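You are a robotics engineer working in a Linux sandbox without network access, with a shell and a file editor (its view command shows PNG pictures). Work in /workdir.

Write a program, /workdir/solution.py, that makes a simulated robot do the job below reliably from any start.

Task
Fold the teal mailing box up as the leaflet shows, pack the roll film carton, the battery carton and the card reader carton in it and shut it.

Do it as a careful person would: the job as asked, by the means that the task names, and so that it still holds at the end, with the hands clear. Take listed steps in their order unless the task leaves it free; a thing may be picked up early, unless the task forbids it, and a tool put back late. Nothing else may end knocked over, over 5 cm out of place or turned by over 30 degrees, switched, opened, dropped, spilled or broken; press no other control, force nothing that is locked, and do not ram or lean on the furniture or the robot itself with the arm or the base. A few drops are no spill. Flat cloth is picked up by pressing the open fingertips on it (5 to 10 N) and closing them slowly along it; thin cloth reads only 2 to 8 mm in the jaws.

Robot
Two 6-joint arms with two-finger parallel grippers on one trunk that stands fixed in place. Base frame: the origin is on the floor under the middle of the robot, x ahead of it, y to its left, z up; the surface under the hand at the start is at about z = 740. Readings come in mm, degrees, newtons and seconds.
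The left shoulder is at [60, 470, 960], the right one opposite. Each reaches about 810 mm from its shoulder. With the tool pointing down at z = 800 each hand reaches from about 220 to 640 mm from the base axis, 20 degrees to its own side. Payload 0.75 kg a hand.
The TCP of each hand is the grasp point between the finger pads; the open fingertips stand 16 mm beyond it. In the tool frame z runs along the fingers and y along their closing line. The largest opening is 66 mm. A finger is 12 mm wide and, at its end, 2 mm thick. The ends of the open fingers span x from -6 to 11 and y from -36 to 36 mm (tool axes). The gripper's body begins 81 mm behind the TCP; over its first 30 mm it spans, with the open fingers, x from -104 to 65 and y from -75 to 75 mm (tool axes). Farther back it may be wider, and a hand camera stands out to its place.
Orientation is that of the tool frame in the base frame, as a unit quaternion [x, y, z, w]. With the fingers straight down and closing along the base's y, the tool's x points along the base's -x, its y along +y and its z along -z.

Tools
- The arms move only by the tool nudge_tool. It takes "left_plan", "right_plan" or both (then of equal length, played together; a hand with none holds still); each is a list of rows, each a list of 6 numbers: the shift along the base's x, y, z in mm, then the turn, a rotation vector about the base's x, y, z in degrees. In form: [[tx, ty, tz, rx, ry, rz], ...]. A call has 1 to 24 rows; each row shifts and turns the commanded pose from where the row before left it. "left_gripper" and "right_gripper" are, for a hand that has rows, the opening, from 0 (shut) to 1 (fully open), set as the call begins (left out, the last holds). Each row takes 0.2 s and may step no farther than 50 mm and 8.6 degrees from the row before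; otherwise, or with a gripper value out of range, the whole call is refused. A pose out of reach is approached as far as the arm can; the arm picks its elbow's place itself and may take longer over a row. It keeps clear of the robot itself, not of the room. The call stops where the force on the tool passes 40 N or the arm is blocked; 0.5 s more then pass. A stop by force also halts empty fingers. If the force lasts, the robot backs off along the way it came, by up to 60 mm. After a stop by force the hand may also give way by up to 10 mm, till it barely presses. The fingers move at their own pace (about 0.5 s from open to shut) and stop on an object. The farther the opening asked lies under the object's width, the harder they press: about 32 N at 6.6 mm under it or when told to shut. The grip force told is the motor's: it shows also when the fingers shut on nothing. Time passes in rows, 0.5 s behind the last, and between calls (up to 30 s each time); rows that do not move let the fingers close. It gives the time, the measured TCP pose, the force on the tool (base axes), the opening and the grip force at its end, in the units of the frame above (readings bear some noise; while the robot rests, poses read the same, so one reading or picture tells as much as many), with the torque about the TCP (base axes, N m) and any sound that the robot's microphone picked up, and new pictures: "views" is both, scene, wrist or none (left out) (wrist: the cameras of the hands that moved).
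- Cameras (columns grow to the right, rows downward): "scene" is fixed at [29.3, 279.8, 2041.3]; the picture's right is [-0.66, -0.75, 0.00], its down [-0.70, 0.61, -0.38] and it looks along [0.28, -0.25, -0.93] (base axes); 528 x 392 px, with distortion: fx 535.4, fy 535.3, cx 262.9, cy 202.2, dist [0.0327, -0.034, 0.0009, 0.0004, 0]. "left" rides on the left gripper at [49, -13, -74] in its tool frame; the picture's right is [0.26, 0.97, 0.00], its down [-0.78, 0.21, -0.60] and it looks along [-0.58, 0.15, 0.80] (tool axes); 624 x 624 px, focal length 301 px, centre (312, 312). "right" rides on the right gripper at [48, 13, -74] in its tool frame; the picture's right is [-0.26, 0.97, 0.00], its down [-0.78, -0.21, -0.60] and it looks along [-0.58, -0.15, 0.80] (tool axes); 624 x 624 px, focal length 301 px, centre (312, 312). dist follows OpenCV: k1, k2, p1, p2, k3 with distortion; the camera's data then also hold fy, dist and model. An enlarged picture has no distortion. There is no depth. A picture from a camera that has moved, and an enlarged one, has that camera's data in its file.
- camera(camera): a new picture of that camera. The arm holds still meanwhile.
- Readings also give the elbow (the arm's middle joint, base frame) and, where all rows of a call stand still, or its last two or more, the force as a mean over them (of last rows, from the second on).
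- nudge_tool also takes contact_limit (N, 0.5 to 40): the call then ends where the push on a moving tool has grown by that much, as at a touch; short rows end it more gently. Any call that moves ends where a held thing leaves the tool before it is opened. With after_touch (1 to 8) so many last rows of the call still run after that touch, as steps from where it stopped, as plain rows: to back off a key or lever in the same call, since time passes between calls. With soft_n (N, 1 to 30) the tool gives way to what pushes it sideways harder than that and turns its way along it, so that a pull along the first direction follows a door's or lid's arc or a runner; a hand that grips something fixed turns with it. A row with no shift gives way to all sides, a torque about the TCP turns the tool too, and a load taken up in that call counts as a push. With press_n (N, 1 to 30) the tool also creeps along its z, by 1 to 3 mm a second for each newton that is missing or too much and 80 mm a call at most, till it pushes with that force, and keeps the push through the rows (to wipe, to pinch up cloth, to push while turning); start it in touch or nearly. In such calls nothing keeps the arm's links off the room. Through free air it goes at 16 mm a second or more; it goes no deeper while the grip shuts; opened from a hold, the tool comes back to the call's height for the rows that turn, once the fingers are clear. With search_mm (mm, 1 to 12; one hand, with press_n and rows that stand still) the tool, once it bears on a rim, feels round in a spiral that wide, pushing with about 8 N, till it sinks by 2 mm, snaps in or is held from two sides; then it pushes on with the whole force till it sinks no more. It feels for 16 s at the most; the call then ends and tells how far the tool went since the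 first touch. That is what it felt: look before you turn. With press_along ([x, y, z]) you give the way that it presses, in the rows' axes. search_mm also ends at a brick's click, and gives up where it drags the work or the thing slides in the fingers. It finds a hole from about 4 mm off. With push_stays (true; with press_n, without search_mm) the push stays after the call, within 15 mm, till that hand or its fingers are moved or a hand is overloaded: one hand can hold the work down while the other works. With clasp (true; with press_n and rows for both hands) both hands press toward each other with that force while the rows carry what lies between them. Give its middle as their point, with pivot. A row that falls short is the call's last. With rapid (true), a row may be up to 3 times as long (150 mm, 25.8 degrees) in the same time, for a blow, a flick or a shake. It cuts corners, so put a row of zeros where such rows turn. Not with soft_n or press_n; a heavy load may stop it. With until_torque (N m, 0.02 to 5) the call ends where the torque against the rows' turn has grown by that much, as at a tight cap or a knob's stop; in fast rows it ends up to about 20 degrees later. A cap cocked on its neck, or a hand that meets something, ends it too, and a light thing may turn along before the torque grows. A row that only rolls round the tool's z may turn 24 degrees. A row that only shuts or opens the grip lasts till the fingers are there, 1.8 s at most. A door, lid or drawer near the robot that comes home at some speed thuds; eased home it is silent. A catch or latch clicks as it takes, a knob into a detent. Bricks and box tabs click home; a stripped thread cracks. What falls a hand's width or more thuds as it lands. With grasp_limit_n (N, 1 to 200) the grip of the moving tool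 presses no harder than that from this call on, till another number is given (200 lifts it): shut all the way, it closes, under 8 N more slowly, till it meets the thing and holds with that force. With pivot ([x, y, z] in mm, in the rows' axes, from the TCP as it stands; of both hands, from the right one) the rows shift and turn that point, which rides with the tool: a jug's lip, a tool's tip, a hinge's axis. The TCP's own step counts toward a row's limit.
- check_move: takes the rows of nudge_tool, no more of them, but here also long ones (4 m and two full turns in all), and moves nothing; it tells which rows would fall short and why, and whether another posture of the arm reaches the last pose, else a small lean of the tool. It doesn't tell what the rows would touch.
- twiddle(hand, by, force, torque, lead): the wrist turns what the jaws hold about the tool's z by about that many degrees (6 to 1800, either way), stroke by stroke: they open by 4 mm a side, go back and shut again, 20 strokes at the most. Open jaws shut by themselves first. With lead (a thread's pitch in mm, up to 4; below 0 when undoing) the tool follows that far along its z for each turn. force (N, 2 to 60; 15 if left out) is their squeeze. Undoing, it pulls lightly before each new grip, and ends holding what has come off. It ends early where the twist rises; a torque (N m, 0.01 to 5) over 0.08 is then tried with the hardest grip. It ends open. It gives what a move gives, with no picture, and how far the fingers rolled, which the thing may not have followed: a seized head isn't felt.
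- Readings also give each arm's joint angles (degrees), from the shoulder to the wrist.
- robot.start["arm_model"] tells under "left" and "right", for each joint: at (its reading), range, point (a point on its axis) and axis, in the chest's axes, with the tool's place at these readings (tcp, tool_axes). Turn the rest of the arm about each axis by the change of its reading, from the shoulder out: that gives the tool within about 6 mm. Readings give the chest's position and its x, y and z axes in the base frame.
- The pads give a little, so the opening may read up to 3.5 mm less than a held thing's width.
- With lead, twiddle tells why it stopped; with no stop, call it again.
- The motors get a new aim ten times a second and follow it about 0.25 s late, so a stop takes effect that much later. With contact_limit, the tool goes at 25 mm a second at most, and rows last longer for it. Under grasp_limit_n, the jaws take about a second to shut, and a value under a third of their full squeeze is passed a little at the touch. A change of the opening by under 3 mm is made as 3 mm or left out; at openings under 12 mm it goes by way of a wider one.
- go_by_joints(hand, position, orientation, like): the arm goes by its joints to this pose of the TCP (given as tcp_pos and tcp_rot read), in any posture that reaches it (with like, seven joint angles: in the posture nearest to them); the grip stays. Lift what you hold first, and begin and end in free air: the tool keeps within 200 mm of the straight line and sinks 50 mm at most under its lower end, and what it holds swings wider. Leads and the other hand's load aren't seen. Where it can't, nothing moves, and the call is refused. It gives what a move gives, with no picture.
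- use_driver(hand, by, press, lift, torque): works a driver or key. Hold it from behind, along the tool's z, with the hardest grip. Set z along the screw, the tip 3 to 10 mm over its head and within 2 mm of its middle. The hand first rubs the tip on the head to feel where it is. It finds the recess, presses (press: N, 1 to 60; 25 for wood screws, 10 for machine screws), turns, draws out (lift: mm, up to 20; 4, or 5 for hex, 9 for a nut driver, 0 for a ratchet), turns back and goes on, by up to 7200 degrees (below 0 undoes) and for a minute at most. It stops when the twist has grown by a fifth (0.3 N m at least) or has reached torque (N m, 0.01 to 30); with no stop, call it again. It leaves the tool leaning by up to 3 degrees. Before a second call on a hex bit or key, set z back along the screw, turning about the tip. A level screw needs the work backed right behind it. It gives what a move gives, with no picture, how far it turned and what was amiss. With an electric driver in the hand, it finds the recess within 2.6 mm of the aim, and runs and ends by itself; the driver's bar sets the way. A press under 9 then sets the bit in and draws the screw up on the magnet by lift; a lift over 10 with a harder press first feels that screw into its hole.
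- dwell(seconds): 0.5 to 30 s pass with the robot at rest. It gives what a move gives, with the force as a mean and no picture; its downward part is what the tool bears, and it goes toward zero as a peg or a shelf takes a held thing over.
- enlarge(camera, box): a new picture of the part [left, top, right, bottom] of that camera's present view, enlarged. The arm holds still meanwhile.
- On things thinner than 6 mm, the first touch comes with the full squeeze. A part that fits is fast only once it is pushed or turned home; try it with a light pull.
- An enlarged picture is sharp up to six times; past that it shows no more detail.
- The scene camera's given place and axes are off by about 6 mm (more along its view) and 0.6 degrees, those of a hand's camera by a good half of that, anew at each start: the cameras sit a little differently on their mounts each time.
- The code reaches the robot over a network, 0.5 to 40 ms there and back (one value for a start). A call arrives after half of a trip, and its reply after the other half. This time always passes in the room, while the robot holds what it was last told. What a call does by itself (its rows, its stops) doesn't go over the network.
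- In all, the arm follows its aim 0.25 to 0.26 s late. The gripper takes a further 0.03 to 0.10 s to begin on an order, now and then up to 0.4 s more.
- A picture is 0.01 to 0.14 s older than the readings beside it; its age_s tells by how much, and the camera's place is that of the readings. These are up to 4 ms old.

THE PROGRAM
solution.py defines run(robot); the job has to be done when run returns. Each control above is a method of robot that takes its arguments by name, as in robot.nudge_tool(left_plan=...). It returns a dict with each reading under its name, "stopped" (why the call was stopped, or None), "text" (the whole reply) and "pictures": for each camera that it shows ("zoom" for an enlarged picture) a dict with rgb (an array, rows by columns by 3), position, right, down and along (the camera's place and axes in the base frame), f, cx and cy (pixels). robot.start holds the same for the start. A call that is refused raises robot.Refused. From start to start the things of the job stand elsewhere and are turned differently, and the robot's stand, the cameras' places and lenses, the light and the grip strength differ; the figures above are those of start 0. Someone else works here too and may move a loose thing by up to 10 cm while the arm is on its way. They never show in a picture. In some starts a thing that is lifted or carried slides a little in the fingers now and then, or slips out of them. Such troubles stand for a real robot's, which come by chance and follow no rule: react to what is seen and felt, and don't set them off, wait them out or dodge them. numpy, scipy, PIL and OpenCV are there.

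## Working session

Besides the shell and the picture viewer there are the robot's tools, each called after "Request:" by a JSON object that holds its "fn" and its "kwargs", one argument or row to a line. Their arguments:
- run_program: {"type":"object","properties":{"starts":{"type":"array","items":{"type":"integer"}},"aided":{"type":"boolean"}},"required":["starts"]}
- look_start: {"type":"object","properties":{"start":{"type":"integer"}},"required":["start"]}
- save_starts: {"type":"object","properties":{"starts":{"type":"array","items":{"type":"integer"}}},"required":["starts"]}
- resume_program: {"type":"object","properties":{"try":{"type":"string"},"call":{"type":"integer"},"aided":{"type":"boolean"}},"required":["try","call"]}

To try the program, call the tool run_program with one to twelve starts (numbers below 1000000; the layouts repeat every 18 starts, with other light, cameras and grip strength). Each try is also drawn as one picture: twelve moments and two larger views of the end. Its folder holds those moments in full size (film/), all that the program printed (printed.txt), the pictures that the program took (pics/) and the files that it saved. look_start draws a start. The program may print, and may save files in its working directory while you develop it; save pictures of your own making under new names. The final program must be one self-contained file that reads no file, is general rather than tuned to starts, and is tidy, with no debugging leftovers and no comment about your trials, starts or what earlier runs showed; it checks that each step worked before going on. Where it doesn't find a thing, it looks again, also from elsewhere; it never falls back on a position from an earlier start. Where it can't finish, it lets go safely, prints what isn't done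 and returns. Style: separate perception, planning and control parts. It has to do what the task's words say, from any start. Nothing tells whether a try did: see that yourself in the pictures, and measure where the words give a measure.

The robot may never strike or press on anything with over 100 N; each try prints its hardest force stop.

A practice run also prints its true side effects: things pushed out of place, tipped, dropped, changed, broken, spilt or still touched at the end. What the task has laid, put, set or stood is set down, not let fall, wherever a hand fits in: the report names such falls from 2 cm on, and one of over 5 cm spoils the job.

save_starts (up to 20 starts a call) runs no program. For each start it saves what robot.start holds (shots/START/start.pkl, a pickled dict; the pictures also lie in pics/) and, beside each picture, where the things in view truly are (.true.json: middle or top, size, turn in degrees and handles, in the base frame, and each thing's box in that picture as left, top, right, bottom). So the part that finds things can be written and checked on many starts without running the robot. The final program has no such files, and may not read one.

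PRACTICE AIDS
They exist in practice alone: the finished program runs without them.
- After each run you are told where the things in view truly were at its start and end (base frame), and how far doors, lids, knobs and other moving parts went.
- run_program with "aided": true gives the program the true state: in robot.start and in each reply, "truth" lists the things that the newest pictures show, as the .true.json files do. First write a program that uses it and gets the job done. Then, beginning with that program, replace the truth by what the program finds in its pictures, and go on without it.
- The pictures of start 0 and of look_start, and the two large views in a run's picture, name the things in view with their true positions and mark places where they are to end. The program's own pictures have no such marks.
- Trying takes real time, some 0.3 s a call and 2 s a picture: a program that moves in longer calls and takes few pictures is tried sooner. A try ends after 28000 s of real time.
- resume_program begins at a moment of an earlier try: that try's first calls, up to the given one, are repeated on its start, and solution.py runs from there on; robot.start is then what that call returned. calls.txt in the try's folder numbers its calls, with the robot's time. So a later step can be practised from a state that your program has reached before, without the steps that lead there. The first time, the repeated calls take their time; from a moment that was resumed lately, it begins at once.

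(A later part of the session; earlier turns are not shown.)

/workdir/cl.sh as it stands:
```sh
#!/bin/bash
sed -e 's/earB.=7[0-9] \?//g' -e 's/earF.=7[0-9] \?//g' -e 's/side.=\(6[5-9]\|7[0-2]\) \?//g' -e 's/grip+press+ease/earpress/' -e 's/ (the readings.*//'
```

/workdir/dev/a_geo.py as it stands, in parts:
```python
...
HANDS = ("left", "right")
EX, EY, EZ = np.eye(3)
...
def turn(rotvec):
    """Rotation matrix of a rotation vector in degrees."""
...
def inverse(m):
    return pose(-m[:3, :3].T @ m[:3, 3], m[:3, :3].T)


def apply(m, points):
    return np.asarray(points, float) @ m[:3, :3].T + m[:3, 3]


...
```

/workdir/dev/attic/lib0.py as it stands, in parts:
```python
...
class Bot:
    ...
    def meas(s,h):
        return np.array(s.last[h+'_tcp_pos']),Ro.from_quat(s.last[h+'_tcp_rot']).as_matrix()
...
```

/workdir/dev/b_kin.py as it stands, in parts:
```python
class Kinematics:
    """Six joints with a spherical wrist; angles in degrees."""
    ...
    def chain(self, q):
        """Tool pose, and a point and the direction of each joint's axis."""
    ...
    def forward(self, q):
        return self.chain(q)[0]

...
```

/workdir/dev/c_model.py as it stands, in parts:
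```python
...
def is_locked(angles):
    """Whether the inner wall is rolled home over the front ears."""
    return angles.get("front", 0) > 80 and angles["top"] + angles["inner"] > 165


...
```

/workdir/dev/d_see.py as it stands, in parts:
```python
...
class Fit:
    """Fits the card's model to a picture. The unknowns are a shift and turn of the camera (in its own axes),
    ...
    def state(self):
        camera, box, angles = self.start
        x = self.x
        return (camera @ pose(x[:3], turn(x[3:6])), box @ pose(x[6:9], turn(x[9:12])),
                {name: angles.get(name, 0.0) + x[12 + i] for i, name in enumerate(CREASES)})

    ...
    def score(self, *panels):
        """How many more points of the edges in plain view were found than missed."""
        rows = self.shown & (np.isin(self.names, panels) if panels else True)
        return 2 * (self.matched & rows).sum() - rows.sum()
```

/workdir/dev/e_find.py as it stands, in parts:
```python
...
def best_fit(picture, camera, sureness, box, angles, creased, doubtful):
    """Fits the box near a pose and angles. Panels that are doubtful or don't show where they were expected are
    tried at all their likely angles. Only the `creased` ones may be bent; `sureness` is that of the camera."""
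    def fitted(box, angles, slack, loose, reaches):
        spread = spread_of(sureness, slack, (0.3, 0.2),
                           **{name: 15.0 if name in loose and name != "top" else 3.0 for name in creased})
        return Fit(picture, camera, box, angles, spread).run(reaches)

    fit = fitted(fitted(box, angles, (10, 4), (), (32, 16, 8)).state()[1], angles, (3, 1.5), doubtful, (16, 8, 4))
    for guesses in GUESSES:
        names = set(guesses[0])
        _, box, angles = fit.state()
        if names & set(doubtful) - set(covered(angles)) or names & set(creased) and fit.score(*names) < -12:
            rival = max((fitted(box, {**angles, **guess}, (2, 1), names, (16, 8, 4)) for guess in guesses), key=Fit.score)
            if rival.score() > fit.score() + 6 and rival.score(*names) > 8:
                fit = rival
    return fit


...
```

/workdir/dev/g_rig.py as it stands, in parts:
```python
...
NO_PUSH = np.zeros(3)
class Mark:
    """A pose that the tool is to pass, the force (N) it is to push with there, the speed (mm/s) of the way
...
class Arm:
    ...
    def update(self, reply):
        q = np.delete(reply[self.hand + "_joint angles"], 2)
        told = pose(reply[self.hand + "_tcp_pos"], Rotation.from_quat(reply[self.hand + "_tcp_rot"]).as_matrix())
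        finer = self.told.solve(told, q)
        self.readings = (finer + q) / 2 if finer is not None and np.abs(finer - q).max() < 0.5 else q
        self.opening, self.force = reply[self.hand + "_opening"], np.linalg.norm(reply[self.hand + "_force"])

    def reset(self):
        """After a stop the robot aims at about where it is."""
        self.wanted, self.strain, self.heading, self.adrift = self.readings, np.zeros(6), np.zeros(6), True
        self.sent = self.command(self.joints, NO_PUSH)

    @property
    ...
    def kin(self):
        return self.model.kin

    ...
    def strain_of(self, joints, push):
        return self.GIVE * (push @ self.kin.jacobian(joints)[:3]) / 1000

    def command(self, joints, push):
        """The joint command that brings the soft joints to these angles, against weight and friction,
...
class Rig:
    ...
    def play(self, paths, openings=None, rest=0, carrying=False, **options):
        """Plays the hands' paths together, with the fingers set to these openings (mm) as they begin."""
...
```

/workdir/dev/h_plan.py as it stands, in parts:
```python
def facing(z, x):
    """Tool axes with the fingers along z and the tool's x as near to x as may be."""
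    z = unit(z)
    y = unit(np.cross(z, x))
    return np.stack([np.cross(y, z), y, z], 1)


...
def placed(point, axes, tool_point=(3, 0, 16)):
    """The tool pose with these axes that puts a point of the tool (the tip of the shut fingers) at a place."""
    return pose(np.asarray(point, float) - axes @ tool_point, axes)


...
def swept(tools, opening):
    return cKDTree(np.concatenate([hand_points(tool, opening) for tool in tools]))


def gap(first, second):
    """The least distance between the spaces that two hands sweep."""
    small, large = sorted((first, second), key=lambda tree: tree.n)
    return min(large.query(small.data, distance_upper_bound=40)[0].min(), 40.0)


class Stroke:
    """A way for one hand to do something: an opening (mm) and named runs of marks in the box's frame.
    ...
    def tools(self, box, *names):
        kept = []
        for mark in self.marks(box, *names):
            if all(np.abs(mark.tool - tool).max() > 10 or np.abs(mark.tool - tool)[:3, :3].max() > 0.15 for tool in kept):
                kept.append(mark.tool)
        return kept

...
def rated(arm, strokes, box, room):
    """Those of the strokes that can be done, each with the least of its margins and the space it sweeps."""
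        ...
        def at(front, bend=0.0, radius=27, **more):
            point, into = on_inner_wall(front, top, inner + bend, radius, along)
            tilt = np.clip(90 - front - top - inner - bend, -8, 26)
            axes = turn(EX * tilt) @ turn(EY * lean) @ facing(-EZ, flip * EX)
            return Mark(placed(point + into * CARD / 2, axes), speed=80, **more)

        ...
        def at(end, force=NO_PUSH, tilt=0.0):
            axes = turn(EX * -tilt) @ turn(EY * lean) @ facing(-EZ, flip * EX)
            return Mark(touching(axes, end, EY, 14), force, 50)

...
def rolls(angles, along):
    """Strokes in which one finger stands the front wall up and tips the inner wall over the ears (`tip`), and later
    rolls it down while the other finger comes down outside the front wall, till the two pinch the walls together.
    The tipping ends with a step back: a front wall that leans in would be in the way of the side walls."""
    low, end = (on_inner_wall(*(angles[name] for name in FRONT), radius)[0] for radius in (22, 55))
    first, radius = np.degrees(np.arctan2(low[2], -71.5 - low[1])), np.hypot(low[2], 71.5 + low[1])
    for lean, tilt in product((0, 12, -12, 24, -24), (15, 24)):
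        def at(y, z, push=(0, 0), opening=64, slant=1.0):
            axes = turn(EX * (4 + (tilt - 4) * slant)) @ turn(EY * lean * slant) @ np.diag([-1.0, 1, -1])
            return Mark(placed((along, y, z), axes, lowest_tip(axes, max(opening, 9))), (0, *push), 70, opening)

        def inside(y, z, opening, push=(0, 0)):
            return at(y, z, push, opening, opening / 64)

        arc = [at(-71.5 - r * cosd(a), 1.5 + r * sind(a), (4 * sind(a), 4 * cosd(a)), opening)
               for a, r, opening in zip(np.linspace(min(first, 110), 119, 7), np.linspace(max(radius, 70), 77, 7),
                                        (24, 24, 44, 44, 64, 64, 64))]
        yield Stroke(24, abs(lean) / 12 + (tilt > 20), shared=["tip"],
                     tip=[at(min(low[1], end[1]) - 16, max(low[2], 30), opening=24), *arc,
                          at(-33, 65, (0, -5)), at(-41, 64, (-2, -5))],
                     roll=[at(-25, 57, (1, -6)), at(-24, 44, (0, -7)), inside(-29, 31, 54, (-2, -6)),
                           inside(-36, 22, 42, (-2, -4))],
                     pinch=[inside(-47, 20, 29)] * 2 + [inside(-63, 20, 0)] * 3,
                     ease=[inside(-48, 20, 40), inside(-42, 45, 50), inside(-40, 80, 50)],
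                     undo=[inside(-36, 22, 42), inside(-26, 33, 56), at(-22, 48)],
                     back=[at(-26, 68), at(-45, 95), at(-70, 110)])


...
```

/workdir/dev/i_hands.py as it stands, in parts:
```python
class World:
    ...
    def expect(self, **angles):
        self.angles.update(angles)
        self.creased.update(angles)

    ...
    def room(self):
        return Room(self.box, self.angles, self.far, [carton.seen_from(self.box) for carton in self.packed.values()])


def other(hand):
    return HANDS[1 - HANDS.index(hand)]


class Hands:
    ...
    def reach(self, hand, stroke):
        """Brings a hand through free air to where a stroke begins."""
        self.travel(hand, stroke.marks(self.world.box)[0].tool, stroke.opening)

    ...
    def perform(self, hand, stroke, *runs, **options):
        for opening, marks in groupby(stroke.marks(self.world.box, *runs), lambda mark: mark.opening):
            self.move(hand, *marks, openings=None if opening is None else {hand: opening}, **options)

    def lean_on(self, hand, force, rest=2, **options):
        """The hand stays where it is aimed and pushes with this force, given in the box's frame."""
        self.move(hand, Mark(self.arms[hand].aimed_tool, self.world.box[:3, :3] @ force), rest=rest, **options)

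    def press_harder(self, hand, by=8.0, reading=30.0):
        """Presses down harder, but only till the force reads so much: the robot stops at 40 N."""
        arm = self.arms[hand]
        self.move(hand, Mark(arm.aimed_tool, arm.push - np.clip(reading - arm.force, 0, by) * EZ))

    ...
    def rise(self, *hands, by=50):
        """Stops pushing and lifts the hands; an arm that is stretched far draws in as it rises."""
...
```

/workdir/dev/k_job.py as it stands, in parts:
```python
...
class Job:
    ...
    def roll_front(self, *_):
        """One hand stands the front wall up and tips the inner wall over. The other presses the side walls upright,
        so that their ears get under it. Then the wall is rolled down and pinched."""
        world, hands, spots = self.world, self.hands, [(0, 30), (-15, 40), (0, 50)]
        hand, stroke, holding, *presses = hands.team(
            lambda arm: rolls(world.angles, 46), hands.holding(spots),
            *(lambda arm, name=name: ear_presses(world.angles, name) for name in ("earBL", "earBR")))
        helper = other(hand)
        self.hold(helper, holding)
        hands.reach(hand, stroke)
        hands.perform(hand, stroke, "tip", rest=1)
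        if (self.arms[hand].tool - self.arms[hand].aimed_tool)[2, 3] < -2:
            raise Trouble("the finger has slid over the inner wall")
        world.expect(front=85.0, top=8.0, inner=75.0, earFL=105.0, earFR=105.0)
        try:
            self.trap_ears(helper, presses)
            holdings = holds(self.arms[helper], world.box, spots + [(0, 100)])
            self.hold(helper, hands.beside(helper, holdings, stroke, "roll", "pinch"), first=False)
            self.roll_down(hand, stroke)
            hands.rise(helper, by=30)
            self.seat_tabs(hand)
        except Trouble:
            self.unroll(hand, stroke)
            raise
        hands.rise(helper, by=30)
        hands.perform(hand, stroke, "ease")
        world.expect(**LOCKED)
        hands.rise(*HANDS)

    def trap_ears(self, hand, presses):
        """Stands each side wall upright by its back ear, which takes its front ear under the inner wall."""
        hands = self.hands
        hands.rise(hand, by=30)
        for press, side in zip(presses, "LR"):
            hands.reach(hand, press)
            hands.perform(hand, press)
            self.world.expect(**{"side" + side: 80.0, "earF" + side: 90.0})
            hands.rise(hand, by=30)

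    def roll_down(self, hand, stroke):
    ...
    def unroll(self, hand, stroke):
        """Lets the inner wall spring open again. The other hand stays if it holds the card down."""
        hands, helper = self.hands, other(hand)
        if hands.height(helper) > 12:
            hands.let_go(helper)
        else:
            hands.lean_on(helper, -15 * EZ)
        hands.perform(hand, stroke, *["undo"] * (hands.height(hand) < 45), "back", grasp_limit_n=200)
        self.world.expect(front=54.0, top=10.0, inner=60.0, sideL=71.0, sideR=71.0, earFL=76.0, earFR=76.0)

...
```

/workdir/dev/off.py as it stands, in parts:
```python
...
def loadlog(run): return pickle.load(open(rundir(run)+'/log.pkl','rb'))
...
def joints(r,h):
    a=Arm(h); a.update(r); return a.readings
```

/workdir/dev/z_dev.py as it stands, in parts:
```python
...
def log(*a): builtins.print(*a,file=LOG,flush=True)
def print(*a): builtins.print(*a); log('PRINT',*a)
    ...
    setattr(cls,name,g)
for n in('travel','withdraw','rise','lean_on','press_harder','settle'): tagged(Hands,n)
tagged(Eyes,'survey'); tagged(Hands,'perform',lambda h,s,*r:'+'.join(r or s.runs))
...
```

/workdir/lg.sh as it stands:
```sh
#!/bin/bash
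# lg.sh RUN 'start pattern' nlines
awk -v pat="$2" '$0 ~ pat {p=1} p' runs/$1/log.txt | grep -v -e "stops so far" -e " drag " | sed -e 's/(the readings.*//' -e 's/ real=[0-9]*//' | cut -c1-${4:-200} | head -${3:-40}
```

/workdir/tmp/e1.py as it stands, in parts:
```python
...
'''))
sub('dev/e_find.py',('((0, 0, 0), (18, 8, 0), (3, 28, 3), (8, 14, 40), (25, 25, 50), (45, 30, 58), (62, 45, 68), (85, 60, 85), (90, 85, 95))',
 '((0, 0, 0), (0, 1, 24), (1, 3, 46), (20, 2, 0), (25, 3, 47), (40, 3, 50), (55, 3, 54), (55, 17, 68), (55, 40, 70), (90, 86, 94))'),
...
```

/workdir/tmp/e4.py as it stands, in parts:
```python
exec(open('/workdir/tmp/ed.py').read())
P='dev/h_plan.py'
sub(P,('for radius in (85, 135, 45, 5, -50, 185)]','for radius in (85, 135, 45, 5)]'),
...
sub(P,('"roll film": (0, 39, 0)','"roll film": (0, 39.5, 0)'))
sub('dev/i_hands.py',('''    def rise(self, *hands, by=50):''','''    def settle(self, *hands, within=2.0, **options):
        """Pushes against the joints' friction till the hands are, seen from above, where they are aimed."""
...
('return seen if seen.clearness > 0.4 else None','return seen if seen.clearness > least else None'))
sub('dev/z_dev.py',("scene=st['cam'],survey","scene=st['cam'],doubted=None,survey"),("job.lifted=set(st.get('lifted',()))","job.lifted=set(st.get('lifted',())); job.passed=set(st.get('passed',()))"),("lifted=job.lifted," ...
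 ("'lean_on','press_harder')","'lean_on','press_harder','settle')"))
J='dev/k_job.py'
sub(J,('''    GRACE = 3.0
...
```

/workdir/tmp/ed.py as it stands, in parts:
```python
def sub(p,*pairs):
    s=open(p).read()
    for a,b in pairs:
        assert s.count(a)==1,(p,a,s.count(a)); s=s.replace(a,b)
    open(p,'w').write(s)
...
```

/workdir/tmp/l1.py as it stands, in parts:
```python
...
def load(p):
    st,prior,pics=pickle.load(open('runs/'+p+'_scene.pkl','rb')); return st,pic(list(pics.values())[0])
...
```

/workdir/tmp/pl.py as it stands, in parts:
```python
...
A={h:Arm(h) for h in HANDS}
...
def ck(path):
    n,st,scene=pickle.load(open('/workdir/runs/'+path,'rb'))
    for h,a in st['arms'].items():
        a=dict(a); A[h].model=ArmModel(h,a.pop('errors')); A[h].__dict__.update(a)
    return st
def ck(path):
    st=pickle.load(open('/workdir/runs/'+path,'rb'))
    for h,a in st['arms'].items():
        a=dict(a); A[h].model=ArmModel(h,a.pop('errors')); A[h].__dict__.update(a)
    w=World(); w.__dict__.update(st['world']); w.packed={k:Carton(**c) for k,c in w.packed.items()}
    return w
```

View /workdir/tmp/t.png

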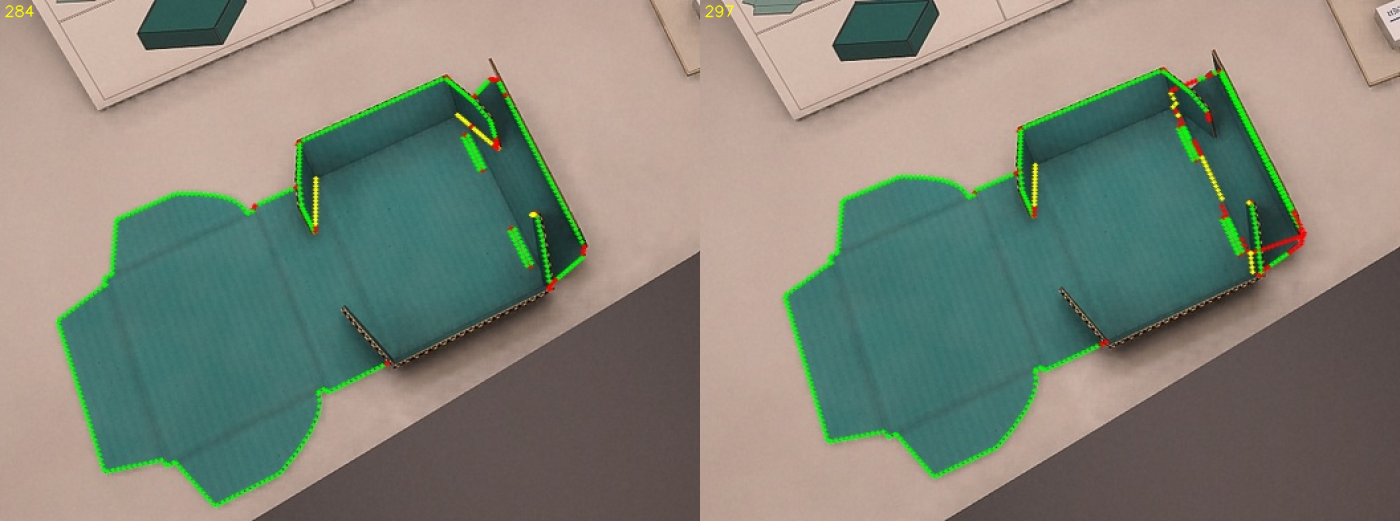

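```bash
cd /workdir && cp -r dev old/dev_ctx12a && cat > tmp/e5.py <<'E'
exec(open('tmp/ed.py').read())
sub('dev/e_find.py',("""            rival = max((fitted(box, {**angles, **guess}, (2, 1), names, (16, 8, 4)) for guess in guesses), key=Fit.score)
            if rival.score() > fit.score() + 6 and rival.score(*names) > 8:
                fit = rival
""","""            least = fit.score() + 6
            for guess in guesses:
                rival = fitted(box, {**angles, **guess}, (2, 1), names, (16, 8, 4))
                drift = max(abs(rival.state()[2][name] - guess[name]) for name in names)
                if drift < 18 and rival.score() > least and rival.score(*names) > 8:
                    fit, least = rival, rival.score()
"""))
sub('dev/g_rig.py',('''    def reset(self):
        """After a stop the robot aims at about where it is."""
        self.wanted, self.strain, self.heading, self.adrift = self.readings, np.zeros(6), np.zeros(6), True
        self.sent = self.command(self.joints, NO_PUSH)
''','''    def freeze(self, push):
        """Aims at where the arm is, midway in its joints' friction, which then holds it there."""
        self.wanted, self.heading = self.readings, np.zeros(6)
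        self.push, self.strain = push, self.strain_of(self.joints, push)

    def reset(self):
        """After a stop the robot aims at about where it is."""
        self.freeze(NO_PUSH)
        self.sent, self.adrift = self.command(*self.stance), True
'''))
sub('dev/i_hands.py',('''    def press_harder(self''','''    def freeze(self, hand, force):
        """The hand stays where it has got to and pushes with this force."""
        self.arms[hand].freeze(force)
        self.rig.play({hand: []})

    def press_harder(self'''))
sub('dev/h_plan.py',('''    """Strokes in which one finger stands the front wall up and tips the inner wall over the ears (`tip`), and later
    rolls it down while the other finger comes down outside the front wall, till the two pinch the walls together.
    The tipping ends with a step back: a front wall that leans in would be in the way of the side walls."""''',
'''    """Strokes in which one finger stands the front wall up and tips the inner wall over the ears (`tip`), and later
    rolls it down while the other finger comes down outside the front wall, till the two pinch the walls together.
    The tipping ends with a step back: a front wall that leans in would be in the way of the side walls. Once a side
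    wall is upright, the front wall is pushed against it (`square`) and the inner wall is laid level (`level`)."""'''),
('''                     roll=[at(-25, 57''','''                     square=[at(-40, 65, (0, -6)), at(-28, 65, (0, -6))],
                     level=[at(-28, 59, (0, -7))],
                     roll=[at(-25, 57'''))
sub('dev/k_job.py',('''            self.trap_ears(helper, presses)''','''            self.trap_ears(hand, stroke, presses)'''),
('''    def trap_ears(self, hand, presses):
        """Stands each side wall upright by its back ear, which takes its front ear under the inner wall."""
        hands = self.hands
        hands.rise(hand, by=30)
        for press, side in zip(presses, "LR"):
            hands.reach(hand, press)
            hands.perform(hand, press)
            self.world.expect(**{"side" + side: 80.0, "earF" + side: 90.0})
            hands.rise(hand, by=30)
''','''    def trap_ears(self, hand, stroke, presses):
        """The other hand stands each side wall upright by its back ear, which takes its front ear under the inner
        wall."""
        hands, helper = self.hands, other(hand)
        hands.rise(helper, by=30)
        for press, side, run in zip(presses, "LR", ("square", "level")):
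            hands.reach(helper, press)
            hands.perform(helper, press, "grip", "press")
            hands.perform(hand, stroke, run, rest=1)
            hands.freeze(hand, -5 * EZ)
            hands.perform(helper, press, "ease")
            self.world.expect(**{"side" + side: 80.0, "earF" + side: 90.0})
            hands.rise(helper, by=30)
'''),
('''            hands.lean_on(helper, -15 * EZ)
''','''            hands.lean_on(helper, -19 * EZ)
            hands.press_harder(helper)
'''))
sub('dev/z_dev.py',("'press_harder','settle')","'press_harder','settle','freeze')"))
E
python3 tmp/e5.py; cat > tmp/xlock.py <<'E'

STOP=lambda job,what: is_locked(job.world.angles) or job.tries['locking the inner wall']>1
E
./mk.sh /workdir/tmp/xlock.py 055_start6/ck/249.pkl; ./lg.sh 055_start13 '#255 t=' 40 200 | ./cl.sh | tail -22
```

```text
  #283 roll_front R[52 -53 52] e[6 2 16] F[-5 -21 22] o62.1 T 319 108 -8 front=91 inner=85 earFL=94 sideL=78 earFR=92 sideR=78 top=9
  #284 roll_front R[52 -50 49] e[6 5 24] F[-5 -20 21] o53.8 T 319 108 -8 front=91 inner=92 earFL=92 sideL=79 earFR=91 sideR=79 top=8
  #285 roll_front R[52 -48 46] e[5 9 28] F[-6 -16 20] o44.6 T 319 108 -8 front=91 inner=99 earFL=91 sideL=80 earFR=91 sideR=80 top=8
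  #286 pinch R[52 -50 44] e[6 12 26] F[-2 -8 15] o40.9 T 319 108 -8 front=90 inner=105 earFL=90 sideL=81 earFR=90 sideR=81 top=8
  #287 pinch R[49 -53 44] e[3 14 24] F[-1 -2 9] o36.7 T 317 107 -9 front=90 inner=108 earFL=90 sideL=82 earFR=90 sideR=82 top=11
  #289 lean_on R[49 -58 40] e[3 10 20] F[-0 -2 16] o29.4 T 317 106 -9 front=90 inner=116 earFL=90 sideL=84 earFR=90 sideR=84 top=16
  #291 !! left hand out of reach, approached as far as the arm can: row 10 (row 10: the arm would meet the other arm; short by 4.0 mm and 0.0 degrees)
  #292 !! left hand out of reach, approached as far as the arm can: row 1 (row 1: the arm would meet the other arm; short by 34.0 mm and 0.0 degrees)
  #294 undo+back R[46 -56 18] e[-0 0 -0] F[5 12 -0] o43.5 T 315 102 -10/4 back=-3 front=88 inner=101 earFL=89 sideL=86 earFR=89 sideR=86 top=36
  #295 undo+back R[46 -53 28] e[-0 0 1] F[7 19 -4] o55.9 T 317 116 -9 front=59 inner=70 sideL=74 sideR=74 top=28
  #296 undo+back R[47 -100 103] e[0 1 2] F[5 14 -2] o63.8 T 319 118 -8 front=55 inner=70 top=28
PRINT While locking the inner wall: a pose was out of the left hand's reach
  #301 fit 0.89 as 0.03 box [321.6 122.4] -7.6 front=51 top=40 inner=60 | T 319 118 -8 
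== #301 t=714 sliding the box 0 (array([326., 100.]), -14)
  worth 3.7
  #305 grip L[99 0 38] e[1 0 1] F[4 -2 2] o35.9 T 319 118 -8 front=55 inner=70 top=28
  #306 grip L[97 0 34] e[-1 0 -3] F[-8 5 2] o2.3 T 319 118 -8 front=54 inner=69 top=28
  #307 slide L[104 -32 36] e[-0 0 -1] F[-15 11 1] o2.3 T 324 95 -14/1 front=54 inner=69 top=28
  #308 ease L[116 -34 72] e[0 0 0] F[-17 10 1] o36.3 T 324 94 -14 front=53 inner=69 top=28
  #311 fit 0.87 as 0.02 box [327.3  98.8] -14.0 front=50 top=39 inner=60 | T 324 94 -14 
== #311 t=740 locking the inner wall 3
  worth 9.3
```

Request:
{"fn": "resume_program", "kwargs": {
  "try": "055_start6",
  "call": 249,
  "aided": true
}}

```text
start 6: the program ran to its end; ended at 693 s after 55 calls; force stops 0; side effects: none; picture: runs/056_start6/film.png
truly, at the start (base frame, mm): teal mailing box middle [329.0, 103.0, 741.0], turned -32.0 degrees; roll film carton middle [537.0, -226.0, 762.0], turned 85.0 degrees; teal mailing box inside top [330.0, 105.0, 743.0], turned -32.0 degrees; battery carton middle [453.0, -209.0, 759.0], turned 76.0 degrees; card reader carton middle [368.0, -201.0, 758.0], turned 84.0 degrees; mail order work board middle [453.0, -212.0, 744.0], turned 81.0 degrees; white plug middle [450.0, -330.0, 745.0], turned -90.0 degrees; green plug middle [447.0, -364.0, 746.0], turned -90.0 degrees; teal mailing box left side middle [234.0, 164.0, 741.0], turned to -0.0 degrees (shut 90.0, open 0.0); yellow plug middle [439.0, -401.0, 747.0], turned -90.0 degrees; teal mailing box front wall middle [277.0, 20.0, 741.0], turned to -0.0 degrees (shut 90.0, open 0.0); teal mailing box left front ear middle [182.0, 81.0, 741.0], turned to -0.0 degrees (shut 90.0, open 0.0); teal mailing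 box wall top middle [261.0, -5.0, 741.0], turned to -0.0 degrees (shut 90.0, open 0.0); teal mailing box right front ear middle [373.0, -39.0, 741.0], turned to -0.0 degrees (shut 90.0, open 0.0); teal mailing box inner wall middle [246.0, -30.0, 741.0], turned to 0.0 degrees (shut 90.0, open 0.0); teal mailing box back wall middle [382.0, 186.0, 741.0], turned to -0.0 degrees (shut 90.0, open 0.0)
truly, at the end (base frame, mm): teal mailing box middle [325.0, 117.0, 741.0], turned -8.0 degrees; roll film carton middle [537.0, -226.0, 762.0], turned 85.0 degrees; teal mailing box inside top [325.0, 119.0, 743.0], turned -8.0 degrees; battery carton middle [453.0, -209.0, 759.0], turned 76.0 degrees; card reader carton middle [368.0, -201.0, 758.0], turned 84.0 degrees; red plug middle [450.0, 650.0, 746.0], turned -90.0 degrees; teal mailing box lid flap middle [365.0, 394.0, 742.0], turned to 0.0 degrees (shut 90.0, open 0.0); yellow plug middle [439.0, -401.0, 747.0], turned -90.0 degrees; green plug middle [447.0, -364.0, 746.0], turned -90.0 degrees; white plug middle [450.0, -330.0, 745.0], turned -90.0 degrees; teal mailing box left lid wing middle [252.0, 324.0, 742.0], turned to 0.3 degrees (shut 90.0, open 0.0); teal mailing box lid middle [353.0, 306.0, 741.0], turned to 0.0 degrees (shut 90.0, open 0.0); teal mailing box right lid wing middle [454.0, 295.0, 742.0], turned to 0.5 degrees (shut 90.0, open 0.0); mail order work board middle [453.0, -212.0, 744.0], turned 81.0 degrees; blue lead middle [620.0, 610.0, 743.0]; red lead middle [620.0, 650.0, 743.0]
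truly, parts that move: teal mailing box left side turns from 90 (shut) to 0 (open) degrees: -0 at the start, -0 to 141.6 on the way, 89.2 at the end; teal mailing box front wall turns from 90 (shut) to 0 (open) degrees: -0 at the start, -0.1 to 91.2 on the way, 89.5 at the end; teal mailing box left front ear turns from 90 (shut) to 0 (open) degrees: -0 at the start, -12.8 to 142.6 on the way, 89.6 at the end; teal mailing box wall top turns from 90 (shut) to 0 (open) degrees: -0 at the start, -0 to 88.5 on the way, 87.3 at the end; teal mailing box right front ear turns from 90 (shut) to 0 (open) degrees: -0 at the start, -7.4 to 142.3 on the way, 89.6 at the end; teal mailing box inner wall turns from 90 (shut) to 0 (open) degrees: 0 at the start, 0 to 121.7 on the way, 91.9 at the end; teal mailing box back wall turns from 90 (shut) to 0 (open) degrees: -0 at the start, -0.9 to 0.5 on the way, 0 at the end; teal mailing box left lid wing turns from 90 (shut) to 0 (open) degrees: 0 at the start, 0 to 0.3 on the way, 0.3 at the end
```

```bash
cd /workdir; ./lg.sh 056_start6 'tip R' 44 200 | ./cl.sh | sed -e 's/T 3[0-9]* [0-9]* -[0-9]* //' -e 's/front=/f/;s/inner=/i/;s/top=/t/;s/earF/e/g;s/side/s/g'
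```

```text
  #256 tip R[49 -133 63] e[2 1 6] F[-3 -7 2] o23.9 f36 i56 sL=62 t3
  #257 tip R[48 -109 76] e[2 1 5] F[-7 -16 1] o43.4 f56 i62 sL=62 t5
  #258 tip R[48 -69 67] e[2 3 12] F[8 17 7] o65.1 f84 i71 eL=101 sL=64 eR=100 t7
  #262 grip+press L[-61 81 53] e[-1 -2 2] F[2 -1 4] o26.0 f82 i73 eL=100 sL=64 eR=99 t7
  #263 grip+press L[-61 81 51] e[-1 -2 0] F[0 -0 4] o2.8 f82 i73 eL=100 eR=99 t7
  #264 grip+press L[-40 82 33] e[-0 -1 0] F[-4 2 12] o1.9 f82 i74 eL=89 sL=92 eR=99 t7
  #265 square R[49 -60 62] e[3 -1 5] F[-7 -17 8] o64.5 f90 i73 eL=90 sL=92 eR=114 t7
  #266 freeze R[49 -60 62] e[-0 0 0] F[2 6 2] o64.5 f90 i73 eL=90 sL=92 eR=114 t7
  #267 ease L[-43 81 39] e[1 -2 1] F[9 -6 -2] o1.9 T 323 120 -5/2 f90 i73 eL=90 sL=90 eR=114 t7
  #268 ease L[-45 82 40] e[-1 -1 2] F[7 -5 -6] o26.0 f89 i73 eL=89 sL=77 eR=110 t7
  #271 grip+press L[59 83 53] e[0 0 2] F[2 -2 3] o26.0 f89 i73 eL=89 eR=110 t7
  #272 grip+press L[60 83 51] e[1 1 0] F[3 -0 4] o2.5 f89 i73 eL=90 eR=109 t7
  #273 grip+press L[42 83 35] e[3 0 3] F[8 -3 19] o1.9 f89 i74 eL=89 eR=90 sR=92 t7
  #274 level R[49 -60 54] e[3 -1 4] F[4 6 10] o65.1 f89 i85 eL=89 eR=90 sR=92 t7
  #275 freeze R[49 -60 54] e[-0 -0 -0] F[-1 1 -0] o65.1 f89 i85 eL=89 eR=90 sR=92 t7
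  #276 ease L[42 83 39] e[-2 0 1] F[-3 1 -7] o1.9 T 325 120 -5/1 f89 i85 eL=90 eR=90 sR=91 t8
  #277 ease L[43 83 39] e[-1 -0 1] F[-1 2 -6] o26.0 f88 i85 eL=89 eR=89 sR=78 t8
  #280 press L[-2 100 3] e[-2 -1 0] F[4 -3 20] o0.0 f88 i85 eL=89 eR=89 sR=78 t8
  #281 press_harder L[-1 99 3] e[-2 -1 0] F[-3 2 24] o0.0 f88 i85 eL=89 eR=89 sR=78 t8
  #282 roll_front R[49 -57 52] e[3 -1 3] F[-6 -17 6] o64.5 f91 i85 eL=94 eR=94 sR=78 t8
  #283 roll_front R[50 -53 48] e[4 2 12] F[-4 -11 13] o64.2 f91 i87 eL=94 eR=94 sR=79 t9
  #284 roll_front R[50 -51 42] e[4 4 17] F[-7 -15 15] o54.9 f91 i100 eL=92 eR=92 sR=80 t6
  #285 roll_front R[50 -50 37] e[4 6 19] F[-5 -8 14] o43.7 f90 i107 eL=90 sL=82 eR=90 sR=82 t11
  #286 pinch R[50 -53 35] e[3 9 17] F[-5 -10 6] o38.4 f90 i110 eL=90 sL=82 eR=90 sR=82 t14
  #287 pinch R[48 -58 38] e[2 10 19] F[-4 -8 7] o29.4 f90 i113 eL=90 sL=83 eR=90 sR=83 t18
  #289 lean_on R[48 -63 36] e[2 5 16] F[3 8 13] o20.5 f90 i119 eL=90 sL=86 eR=90 sR=86 t30
  #291 press L[-68 -69 59] e[-2 -1 -1] F[4 -7 20] o0.0 f90 i120 eL=90 sL=88 eR=90 sR=88 t58
  #292 press_harder L[-68 -68 58] e[-2 -0 -2] F[4 -5 20] o0.0 f90 i118 eL=90 sL=88 eR=90 sR=88 t62
  #293 press_harder L[-69 -68 58] e[-3 0 -2] F[3 -5 24] o0.0 f90 i115 eL=90 sL=88 eR=90 sR=88 t65
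  #294 !! heard: click, click
  #294 lean_on R[48 -68 26] e[2 -1 6] F[0 -1 13] o9.6 f90 i98 eL=90 sL=89 eR=90 sR=89 t82
  #295 lean_on R[46 -71 16] e[0 -3 -4] F[-5 -9 12] o9.6 f90 i96 eL=90 sL=89 eR=90 sR=89 t84
  #296 lean_on R[44 -75 3] e[-3 -8 -16] F[6 14 14] o9.6 f90 i94 eL=90 sL=89 eR=90 sR=89 t87
  #297 lean_on R[43 -75 7] e[-3 -7 -13] F[-9 -20 -5] o9.3 T 326 115 -9/2 f90 i92 eL=90 sL=89 eR=90 sR=89 t88
  #298 lean_on R[46 -68 18] e[-1 -1 -1] F[-1 -5 -7] o20.5 f90 i92 eL=90 sL=89 eR=90 sR=89 t88
  #300 ease R[48 -69 17] e[2 -1 1] F[9 19 -4] o40.3 f90 i92 eL=90 sL=89 eR=90 sR=89 t87
  #301 ease R[48 -66 75] e[2 -2 0] F[-1 -3 -6] o50.2 f90 i92 eL=90 sL=89 eR=90 sR=89 t87
  #304 fit 0.89 as 0.02 box [320.2 115.4] -8.4 f87 t87 i93 sL=88 eL=90 sR=90 eR=90 | 
== #304 t=693 sliding the box 0 (array([335.,  50.]), 10)
end real s 914 t 692.7 {'locking the inner wall': 1}
```

```bash
cd /workdir && grep -h -c "" /dev/null; grep -E "would meet|out of reach" runs/05[2-6]_*/log.txt | sed -e 's/runs\///;s/\/log.txt://;s/hand out of reach, approached as far as the arm can//' | cut -c1-150; cat dev/b_kin.py | sed -n 1,70p; cat dev/off.py
```

```text
0
052_start15  #93 !! right : row 17 (row 17: the arm would meet the robot's body; short by 10.0 mm and 3.0 degrees)
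052_start15PRINT While sliding the box: a move was cut short: a pose was out of reach
053_start1  #301 !! left : row 1 (row 1: the arm would meet the robot's body; short by 3.0 mm and 0.0 degrees)
053_start1PRINT While locking the inner wall: a move was cut short: a pose was out of reach
053_start10  #301 !! left : row 3 (row 3: the arm would meet the other arm; short by 17.0 mm and 0.0 degrees)
053_start10PRINT While locking the inner wall: a move was cut short: a pose was out of reach
053_start15  #91 !! right : row 17 (row 17: the arm would meet the robot's body; short by 8.0 mm and 2.0 degrees)
053_start15PRINT While sliding the box: a move was cut short: a pose was out of reach
053_start3  #273 !! left : row 1 (row 1: the arm would meet the other arm; short by 18.0 mm and 0.0 degrees)
053_start3PRINT While locking the inner wall: a move was cut short: a pose was out of reach
054_start6  #404 !! left : row 1 (row 1: the arm would meet the robot's body; short by 9.0 mm and 1.0 degrees)
055_start13  #291 !! left : row 10 (row 10: the arm would meet the other arm; short by 4.0 mm and 0.0 degrees)
055_start13  #292 !! left : row 1 (row 1: the arm would meet the other arm; short by 34.0 mm and 0.0 degrees)
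055_start15  #93 !! right : row 16 (row 16: the arm would meet the robot's body; short by 9.0 mm and 2.0 degrees)
class Kinematics:
    """Six joints with a spherical wrist; angles in degrees."""

    UPPER = vec(59.5, 0, 300)
    FOREARM = 300.0
    HAND = 199.75
    LOW = vec(-175, -104, 2, -175, -105, -175)
    HIGH = vec(175, 70, 178, 175, 126, 175)

    def __init__(self, hand):
        self.sign = -1.0 if hand == "left" else 1.0
        self.shoulder = vec(60, -470 * self.sign, 960)

    def chain(self, q):
        """Tool pose, and a point and the direction of each joint's axis."""
        local = (self.sign * EZ, EY, EY, self.sign * EZ, EY, self.sign * EZ)
        links = (0 * EZ, self.UPPER, self.FOREARM * EZ, 0 * EZ, 0 * EZ, self.HAND * EZ)
        p, r, points, axes = self.shoulder, np.eye(3), [], []
        for angle, axis, link in zip(q, local, links):
            points.append(p)
            axes.append(r @ axis)
            r = r @ turn(axis * angle)
            p = p + r @ link
        return pose(p, r), np.array(points), np.array(axes)

    def forward(self, q):
        return self.chain(q)[0]

    def jacobian(self, q):
        """Tool shift (mm) and turn (rad) per radian of each joint."""
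        tool, points, axes = self.chain(q)
        return np.vstack([np.cross(axes, tool[:3, 3] - points).T, axes.T])

    def solve(self, tool, near):
        """Joint angles for a tool pose, nearest to `near`; None if out of reach."""
        w = tool[:3, 3] - self.HAND * tool[:3, 2] - self.shoulder
        upper, reach = np.linalg.norm(self.UPPER), np.linalg.norm(w)
        c = (reach ** 2 - upper ** 2 - self.FOREARM ** 2) / (2 * upper * self.FOREARM)
        if abs(c) > 0.995:
            return None
        bend, heading = np.arccos(c), np.arctan2(w[1], w[0])
        lean = np.arctan2(np.hypot(w[0], w[1]), w[2]) - np.arctan2(
            self.FOREARM * np.sin(bend), upper + self.FOREARM * c)
        crook = np.arctan2(self.UPPER[0], self.UPPER[2])
        arm = np.degrees([self.sign * heading, lean - crook, bend + crook])
        m = (turn(EZ * np.degrees(heading)) @ turn(EY * (arm[1] + arm[2]))).T @ tool[:3, :3]
        found = []
        for flip in (1, -1):
            wrist = np.degrees([self.sign * np.arctan2(flip * m[1, 2], flip * m[0, 2]),
                                flip * np.arccos(np.clip(m[2, 2], -1, 1)),
                                self.sign * np.arctan2(flip * m[2, 1], -flip * m[2, 0])])
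            found.append(np.r_[arm, near[3:] + wrap(wrist - near[3:])])
        return min(found, key=lambda q: np.abs(q - near).sum())

    def weight_torques(self, q):
        """The torques (N m) that the arm's own weight puts on its joints."""
        tool, points, axes = self.chain(q)
        masses = (((points[1] + points[2]) / 2, 0.8, 2), ((points[2] + points[3]) / 2, 0.55, 3),
                  (apply(tool, (-12, 0, -110)), 0.75, 6))
        torques = np.zeros(6)
        for centre, mass, joints in masses:
            moments = np.cross(centre - points[:joints], (0, 0, -9.81e-3 * mass))
            torques[:joints] += (moments * axes[:joints]).sum(1)
        return torques

    def margin(self, q):
        """Degrees left to the nearest joint limit."""
        return -1.0 if q is None else min((q - self.LOW).min(), (self.HIGH - q).min())


import glob,time,pickle,sys
exec(''.join(open(f).read() for f in sorted(glob.glob('/workdir/dev/[a-y]_*.py'))+['/workdir/dev/viz.py']))
def rundir(run): return '/workdir/runs/'+run if __import__('os').path.isdir('/workdir/runs/'+run) else sorted(glob.glob('/workdir/runs/'+('' if run=='last' else run)+'*'))[-1]
def loadlog(run): return pickle.load(open(rundir(run)+'/log.pkl','rb'))
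def pic(p):
    p=dict(p); p['rgb']=cv2.imdecode(p['rgb'],1); return Picture(p)
def meas(r,h): return pose(r[h+'_tcp_pos'],Rotation.from_quat(r[h+'_tcp_rot']).as_matrix())
def joints(r,h):
    a=Arm(h); a.update(r); return a.readings
```

```bash
cd /workdir && cat > tmp/aa.py <<'E'
exec(open('dev/off.py').read())
import os
K={h:Kinematics(h) for h in HANDS}
def parts(h,q):
    t,p,_=K[h].chain(q); L=lambda a,b:np.linspace(a,b,25)
    return dict(rail=apply(t,L((0,-76,-87),(0,76,-87))),axis=apply(t,L((0,0,-100),(0,0,-200))),cam=apply(t,L((-50,0,-115),(-90,0,-115))),cube=apply(t,L((20,0,-80),(50,0,-80))),fore=L(p[2],p[3]),fing=apply(t,L((0,0,0),(0,0,-70))))
rows=[]
for d in sorted(glob.glob('runs/05[3-6]_*')):
    if not os.path.exists(d+'/log.pkl'): continue
    C=loadlog(d[5:]); base=0
    for i,(name,kw,r,arms) in enumerate(C):
        if name!='nudge_tool' or arms['left'][0] is None or arms['right'][0] is None: continue
        bad='meet the other' in r['text']
        mover='left' if 'left_plan' in kw else 'right'
        for kind in ('meas','cmd'):
            q={h:joints(r,h) if kind=='meas' and h!=mover else arms[h][0] for h in HANDS}
            if bad and kind=='meas': q[mover]=joints(r,mover)
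            if np.linalg.norm(K['left'].forward(q['left'])[:3,3]-K['right'].forward(q['right'])[:3,3])>260: break
            a,b=parts('left',q['left']),parts('right',q['right'])
            D={(m,n):np.linalg.norm(a[m][:,None]-b[n],axis=2).min() for m in a for n in b}
            g=gap(swept([K['left'].forward(q['left'])],0),swept([K['right'].forward(q['right'])],20))
            rows.append((d[5:],i+1,bad,kind,D,g))
pickle.dump(rows,open('tmp/aa.pkl','wb'))
ok=[r for r in rows if not r[2] and r[3]=='meas']
low={k:np.sort([r[4][k] for r in ok])[:3].round() for k in ok[0][4]}
print(len(ok),{k:v for k,v in low.items() if v[0]<110},'gap',np.sort([r[5] for r in ok])[:8])
for r in rows:
    if r[2] and r[3]=='meas': print(r[0],r[1],r[3],'gap %.0f'%r[5],{k:round(v) for k,v in r[4].items() if v<low[k][0]+12})
E
python3 tmp/aa.py
```

```text
4462 {('rail', 'rail'): array([21., 24., 25.]), ('rail', 'axis'): array([42., 42., 42.]), ('rail', 'cam'): array([67., 69., 71.]), ('rail', 'cube'): array([ 5.,  8., 12.]), ('rail', 'fore'): array([43., 44., 45.]), ('rail', 'fing'): array([48., 48., 49.]), ('axis', 'rail'): array([71., 77., 78.]), ('axis', 'cam'): array([72., 75., 79.]), ('axis', 'cube'): array([74., 75., 75.]), ('axis', 'fing'): array([105., 111., 113.]), ('cam', 'rail'): array([59., 59., 60.]), ('cam', 'axis'): array([86., 96., 96.]), ('cam', 'cam'): array([83., 84., 91.]), ('cam', 'cube'): array([45., 53., 57.]), ('cam', 'fore'): array([84., 87., 89.]), ('cam', 'fing'): array([89., 96., 99.]), ('cube', 'rail'): array([35., 37., 39.]), ('cube', 'axis'): array([85., 91., 91.]), ('cube', 'cam'): array([57., 61., 61.]), ('cube', 'cube'): array([61., 62., 62.]), ('cube', 'fing'): array([61., 62., 64.]), ('fore', 'rail'): array([103., 103., 104.]), ('fore', 'cam'): array([80.,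 89., 89.]), ('fing', 'rail'): array([78., 79., 80.]), ('fing', 'axis'): array([91., 92., 96.]), ('fing', 'cam'): array([ 97., 100., 102.]), ('fing', 'cube'): array([40., 47., 49.]), ('fing', 'fore'): array([91., 98., 98.]), ('fing', 'fing'): array([50., 53., 55.])} gap [1.1 1.3 1.8 1.9 2.2 2.8 3.  3. ]
053_start10 301 meas gap 12 {('rail', 'axis'): 44, ('rail', 'fore'): 52, ('axis', 'axis'): 116, ('axis', 'fore'): 118, ('cam', 'fore'): 94, ('fore', 'fore'): 142}
053_start3 273 meas gap 18 {('rail', 'axis'): 52, ('rail', 'fore'): 47, ('axis', 'axis'): 124, ('axis', 'fore'): 116, ('cam', 'fore'): 92, ('cube', 'fore'): 118, ('fing', 'axis'): 102}
055_start13 291 meas gap 27 {('cube', 'fore'): 119}
055_start13 292 meas gap 28 {('cube', 'fore'): 120}
```

```bash
cd /workdir && cat >> tmp/aa.py <<'E'
ok=[r for r in rows if not r[2] and r[3]=='cmd']
low={k:np.sort([r[4][k] for r in ok])[:4].round() for k in ok[0][4]}
print('CMD',{k:v for k,v in low.items() if v[0]<70})
for r in rows:
    if r[2] and r[3]=='cmd': print(r[0],r[1],r[3],'gap %.0f'%r[5],{k:round(v) for k,v in r[4].items() if v<75})
for r in sorted(ok,key=lambda r:min(r[4]['rail','fore'],r[4]['rail','axis']))[:40:4]: print(r[0],r[1],'gap %.0f'%r[5],{k:round(v) for k,v in r[4].items() if v<60})
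E
python3 tmp/aa.py | tail -15
```

```text
CMD {('rail', 'rail'): array([25., 26., 27., 27.]), ('rail', 'axis'): array([42., 43., 43., 43.]), ('rail', 'cube'): array([ 5.,  7.,  9., 10.]), ('rail', 'fore'): array([45., 46., 55., 55.]), ('rail', 'fing'): array([48., 48., 49., 49.]), ('cam', 'rail'): array([61., 61., 61., 61.]), ('cube', 'rail'): array([39., 43., 45., 49.]), ('cube', 'cam'): array([64., 66., 67., 68.]), ('cube', 'fing'): array([54., 54., 57., 57.]), ('fing', 'cube'): array([51., 52., 53., 54.]), ('fing', 'fing'): array([55., 56., 59., 59.])}
053_start10 301 cmd gap 10 {('rail', 'rail'): 75, ('rail', 'axis'): 35, ('rail', 'cube'): 71, ('rail', 'fore'): 58, ('fing', 'cube'): 51}
053_start3 273 cmd gap 16 {('rail', 'axis'): 45, ('rail', 'fore'): 61, ('fing', 'cube'): 56}
055_start13 291 cmd gap 25 {('rail', 'axis'): 64, ('rail', 'fore'): 66, ('fing', 'cube'): 69}
055_start13 292 cmd gap 25 {('rail', 'axis'): 64, ('rail', 'fore'): 66, ('fing', 'cube'): 69}
053_start15 376 gap 16 {('rail', 'axis'): 42, ('fing', 'cube'): 57}
053_start15 385 gap 17 {('rail', 'axis'): 44}
053_start15 377 gap 15 {('rail', 'rail'): 57, ('rail', 'axis'): 45, ('rail', 'cube'): 42}
053_start0 262 gap 17 {('rail', 'axis'): 46, ('fing', 'cube'): 58}
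053_start7 264 gap 8 {('rail', 'rail'): 54, ('rail', 'axis'): 47, ('rail', 'cube'): 33}
053_start7 266 gap 19 {('rail', 'axis'): 48, ('rail', 'cube'): 57}
053_start15 379 gap 5 {('rail', 'rail'): 51, ('rail', 'axis'): 49, ('rail', 'cube'): 28}
055_start13 345 gap 26 {('rail', 'axis'): 51}
053_start15 388 gap 4 {('rail', 'rail'): 51, ('rail', 'axis'): 52, ('rail', 'cube'): 28}
053_start0 268 gap 21 {('rail', 'axis'): 53}
```

```bash
cd /workdir && cat > tmp/aa2.py <<'E'
exec(open('tmp/pl.py').read())
def strip_presses(places=(-66, 66, -55, 55), across=-68, force=17):
    for along, lean, yaw, flip in product(places, (10, 20, 30), (0, 25, -25,50,-50), (1, -1)):
        axes = turn(EZ * yaw) @ turn(EY * lean * np.sign(along)) @ facing(-EZ, flip * EY)
        over, on = (placed((along, across, z), axes) for z in (74, 60))
        s=Stroke(0, lean / 20 + abs(yaw) / 25 + (abs(along) > 60), press=[Mark(over), Mark(on, speed=40), Mark(on, -force * EZ)]); s.tag=(along,lean,yaw,flip); yield s
for run,c,n in (('055_start13',255,289),('056_start6',249,289-249),('053_start3',239,271)):
    w=ck(f'{run if run[:3]!="056" else "055_start6"}/ck/{c}.pkl'); C=loadlog(run); r=C[n-1][2]; R=A['right']; R.update(r)
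    tool,p,_=R.kin.chain(R.joints); axis=np.concatenate([np.linspace(apply(tool,-100*EZ),p[3],10),np.linspace(p[3],p[2],30)])
    out=[]
    for m,s,sp in rated(A['left'],strip_presses(),w.box,w.room()):
        T=s.tools(w.box); rail=np.concatenate([apply(t,np.linspace((0,-76,-87),(0,76,-87),20)) for t in T])
        out.append((round(m),s.tag,round(s.cost,1),round(gap(sp,swept([tool],round(R.opening)))),round(np.linalg.norm(rail[:,None]-axis,axis=2).min()),round(sp.query(axis)[0].min())))
    print(run,len(out)); 
    for o in sorted(out,key=lambda o:-(min(o[0],o[3]-12)-o[2]))[:4]: print('  now',o)
    for o in sorted(out,key=lambda o:-(min(o[0],o[3]-12,(o[5]-45)/2)-o[2]))[:4]: print('  new',o)
E
python3 tmp/aa2.py
```

```text
055_start13 56
  now (14, (-66, 10, 0, 1), 1.5, 17, 58, 57)
  now (9, (-66, 10, -25, 1), 2.5, 18, 68, 55)
  now (13, (-66, 10, 0, -1), 1.5, 16, 59, 56)
  now (15, (-55, 10, -25, 1), 1.5, 16, 58, 44)
  new (14, (-66, 10, 0, 1), 1.5, 17, 58, 57)
  new (13, (-66, 10, 0, -1), 1.5, 16, 59, 56)
  new (9, (-66, 10, -25, 1), 2.5, 18, 68, 55)
  new (13, (-66, 10, 25, 1), 2.5, 16, 68, 52)
056_start6 66
  now (16, (-66, 10, 0, 1), 1.5, 20, 58, 56)
  now (11, (-66, 10, 0, -1), 1.5, 20, 59, 56)
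  now (15, (-66, 10, 25, 1), 2.5, 20, 69, 49)
  now (12, (-66, 10, -25, 1), 2.5, 20, 67, 54)
  new (16, (-66, 10, 0, 1), 1.5, 20, 58, 56)
  new (11, (-66, 10, 0, -1), 1.5, 20, 59, 56)
  new (12, (-66, 10, -25, 1), 2.5, 20, 67, 54)
  new (6, (-55, 20, -50, -1), 3.0, 16, 80, 59)
053_start3 64
  now (10, (-66, 10, 0, 1), 1.5, 17, 44, 42)
  now (10, (-66, 10, 0, -1), 1.5, 17, 45, 42)
  now (10, (-66, 10, 25, 1), 2.5, 13, 56, 38)
  now (6, (-66, 10, -25, 1), 2.5, 13, 53, 40)
  new (10, (-66, 10, 0, 1), 1.5, 17, 44, 42)
  new (10, (-66, 10, 0, -1), 1.5, 17, 45, 42)
  new (1, (-66, 20, -50, 1), 4.0, 18, 82, 63)
  new (1, (-66, 20, -50, -1), 4.0, 13, 77, 56)
```

```bash
cd /workdir && cat > tmp/aa3.py <<'E'
exec(open('tmp/pl.py').read())
rows=pickle.load(open('tmp/aa.pkl','rb'))
for r in rows:
    if r[2] and r[0]=='055_start13' and r[1]==291: print(r[3],{k:round(v) for k,v in r[4].items() if v<135})
w=ck('055_start13/ck/255.pkl'); C=loadlog('055_start13')
for i in (288,289,290,291):
    name,kw,r,arms=C[i]; 
    print(i+1,[(h,apply(inverse(w.box)@meas(r,h),(3,0,16)).round(),(w.box[:3,:3].T@meas(r,h)[:3,2]).round(1),(w.box[:3,:3].T@meas(r,h)[:3,0]).round(1),joints(r,h).round()) for h in HANDS if h+'_plan' in kw],len(kw.get('left_plan',[])))
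print(np.array(C[290][1]['left_plan']).round())
E
python3 tmp/aa3.py
```

```text
meas {('rail', 'axis'): 78, ('rail', 'fore'): 56, ('axis', 'fore'): 128, ('cube', 'axis'): 119, ('cube', 'fore'): 119, ('fing', 'rail'): 135, ('fing', 'axis'): 117, ('fing', 'cube'): 100, ('fing', 'fore'): 116}
cmd {('rail', 'rail'): 99, ('rail', 'axis'): 64, ('rail', 'cam'): 123, ('rail', 'cube'): 90, ('rail', 'fore'): 66, ('rail', 'fing'): 116, ('axis', 'axis'): 128, ('axis', 'cube'): 119, ('axis', 'fore'): 128, ('cube', 'rail'): 122, ('cube', 'axis'): 116, ('cube', 'cube'): 99, ('cube', 'fore'): 127, ('fing', 'rail'): 119, ('fing', 'axis'): 120, ('fing', 'cube'): 69, ('fing', 'fing'): 118}
289 [('right', array([ 52., -67.,  34.]), array([ 0.1,  0. , -1. ]), array([-1. ,  0. , -0.1]), array([60., 58., 48., -4., 70., 72.]))] 0
290 [('left', array([-38., -19., 221.]), array([ 0.1, -0. , -1. ]), array([-0.5,  0.9, -0.1]), array([62., 12., 91., -5., 71., -7.]))] 24
291 [('left', array([-70., -73., 167.]), array([ 0.2, -0.1, -1. ]), array([0.4, 0.9, 0. ]), array([ 70.,  18.,  94.,  -7.,  60., -52.]))] 13
292 [('left', array([-70., -73., 166.]), array([ 0.2, -0.1, -1. ]), array([0.4, 0.9, 0. ]), array([ 70.,  18.,  94.,  -7.,  60., -52.]))] 3
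[[ -5.  -6.   0.   1.  -1.  -7.]
 [ -5.  -6.   0.   1.  -1.  -7.]
 [ -5.  -6.   0.   1.  -1.  -7.]
 [ -5.  -6.   0.   1.  -1.  -7.]
 [ -5.  -6.   0.   1.  -1.  -7.]
 [ -6.  -6.   0.   1.  -1.  -7.]
 [ -6.  -6.   0.   1.  -1.  -7.]
 [ -6.  -6.   0.   1.  -1.  -7.]
 [ -1.   3. -34.   1.   0.   0.]
 [  0.  -0. -29.  -0.   0.  -0.]
 [  0.  -0. -29.  -0.   0.  -0.]
 [  0.  -0. -29.  -0.   0.  -0.]
 [  0.  -0. -29.  -0.   0.  -0.]]
```

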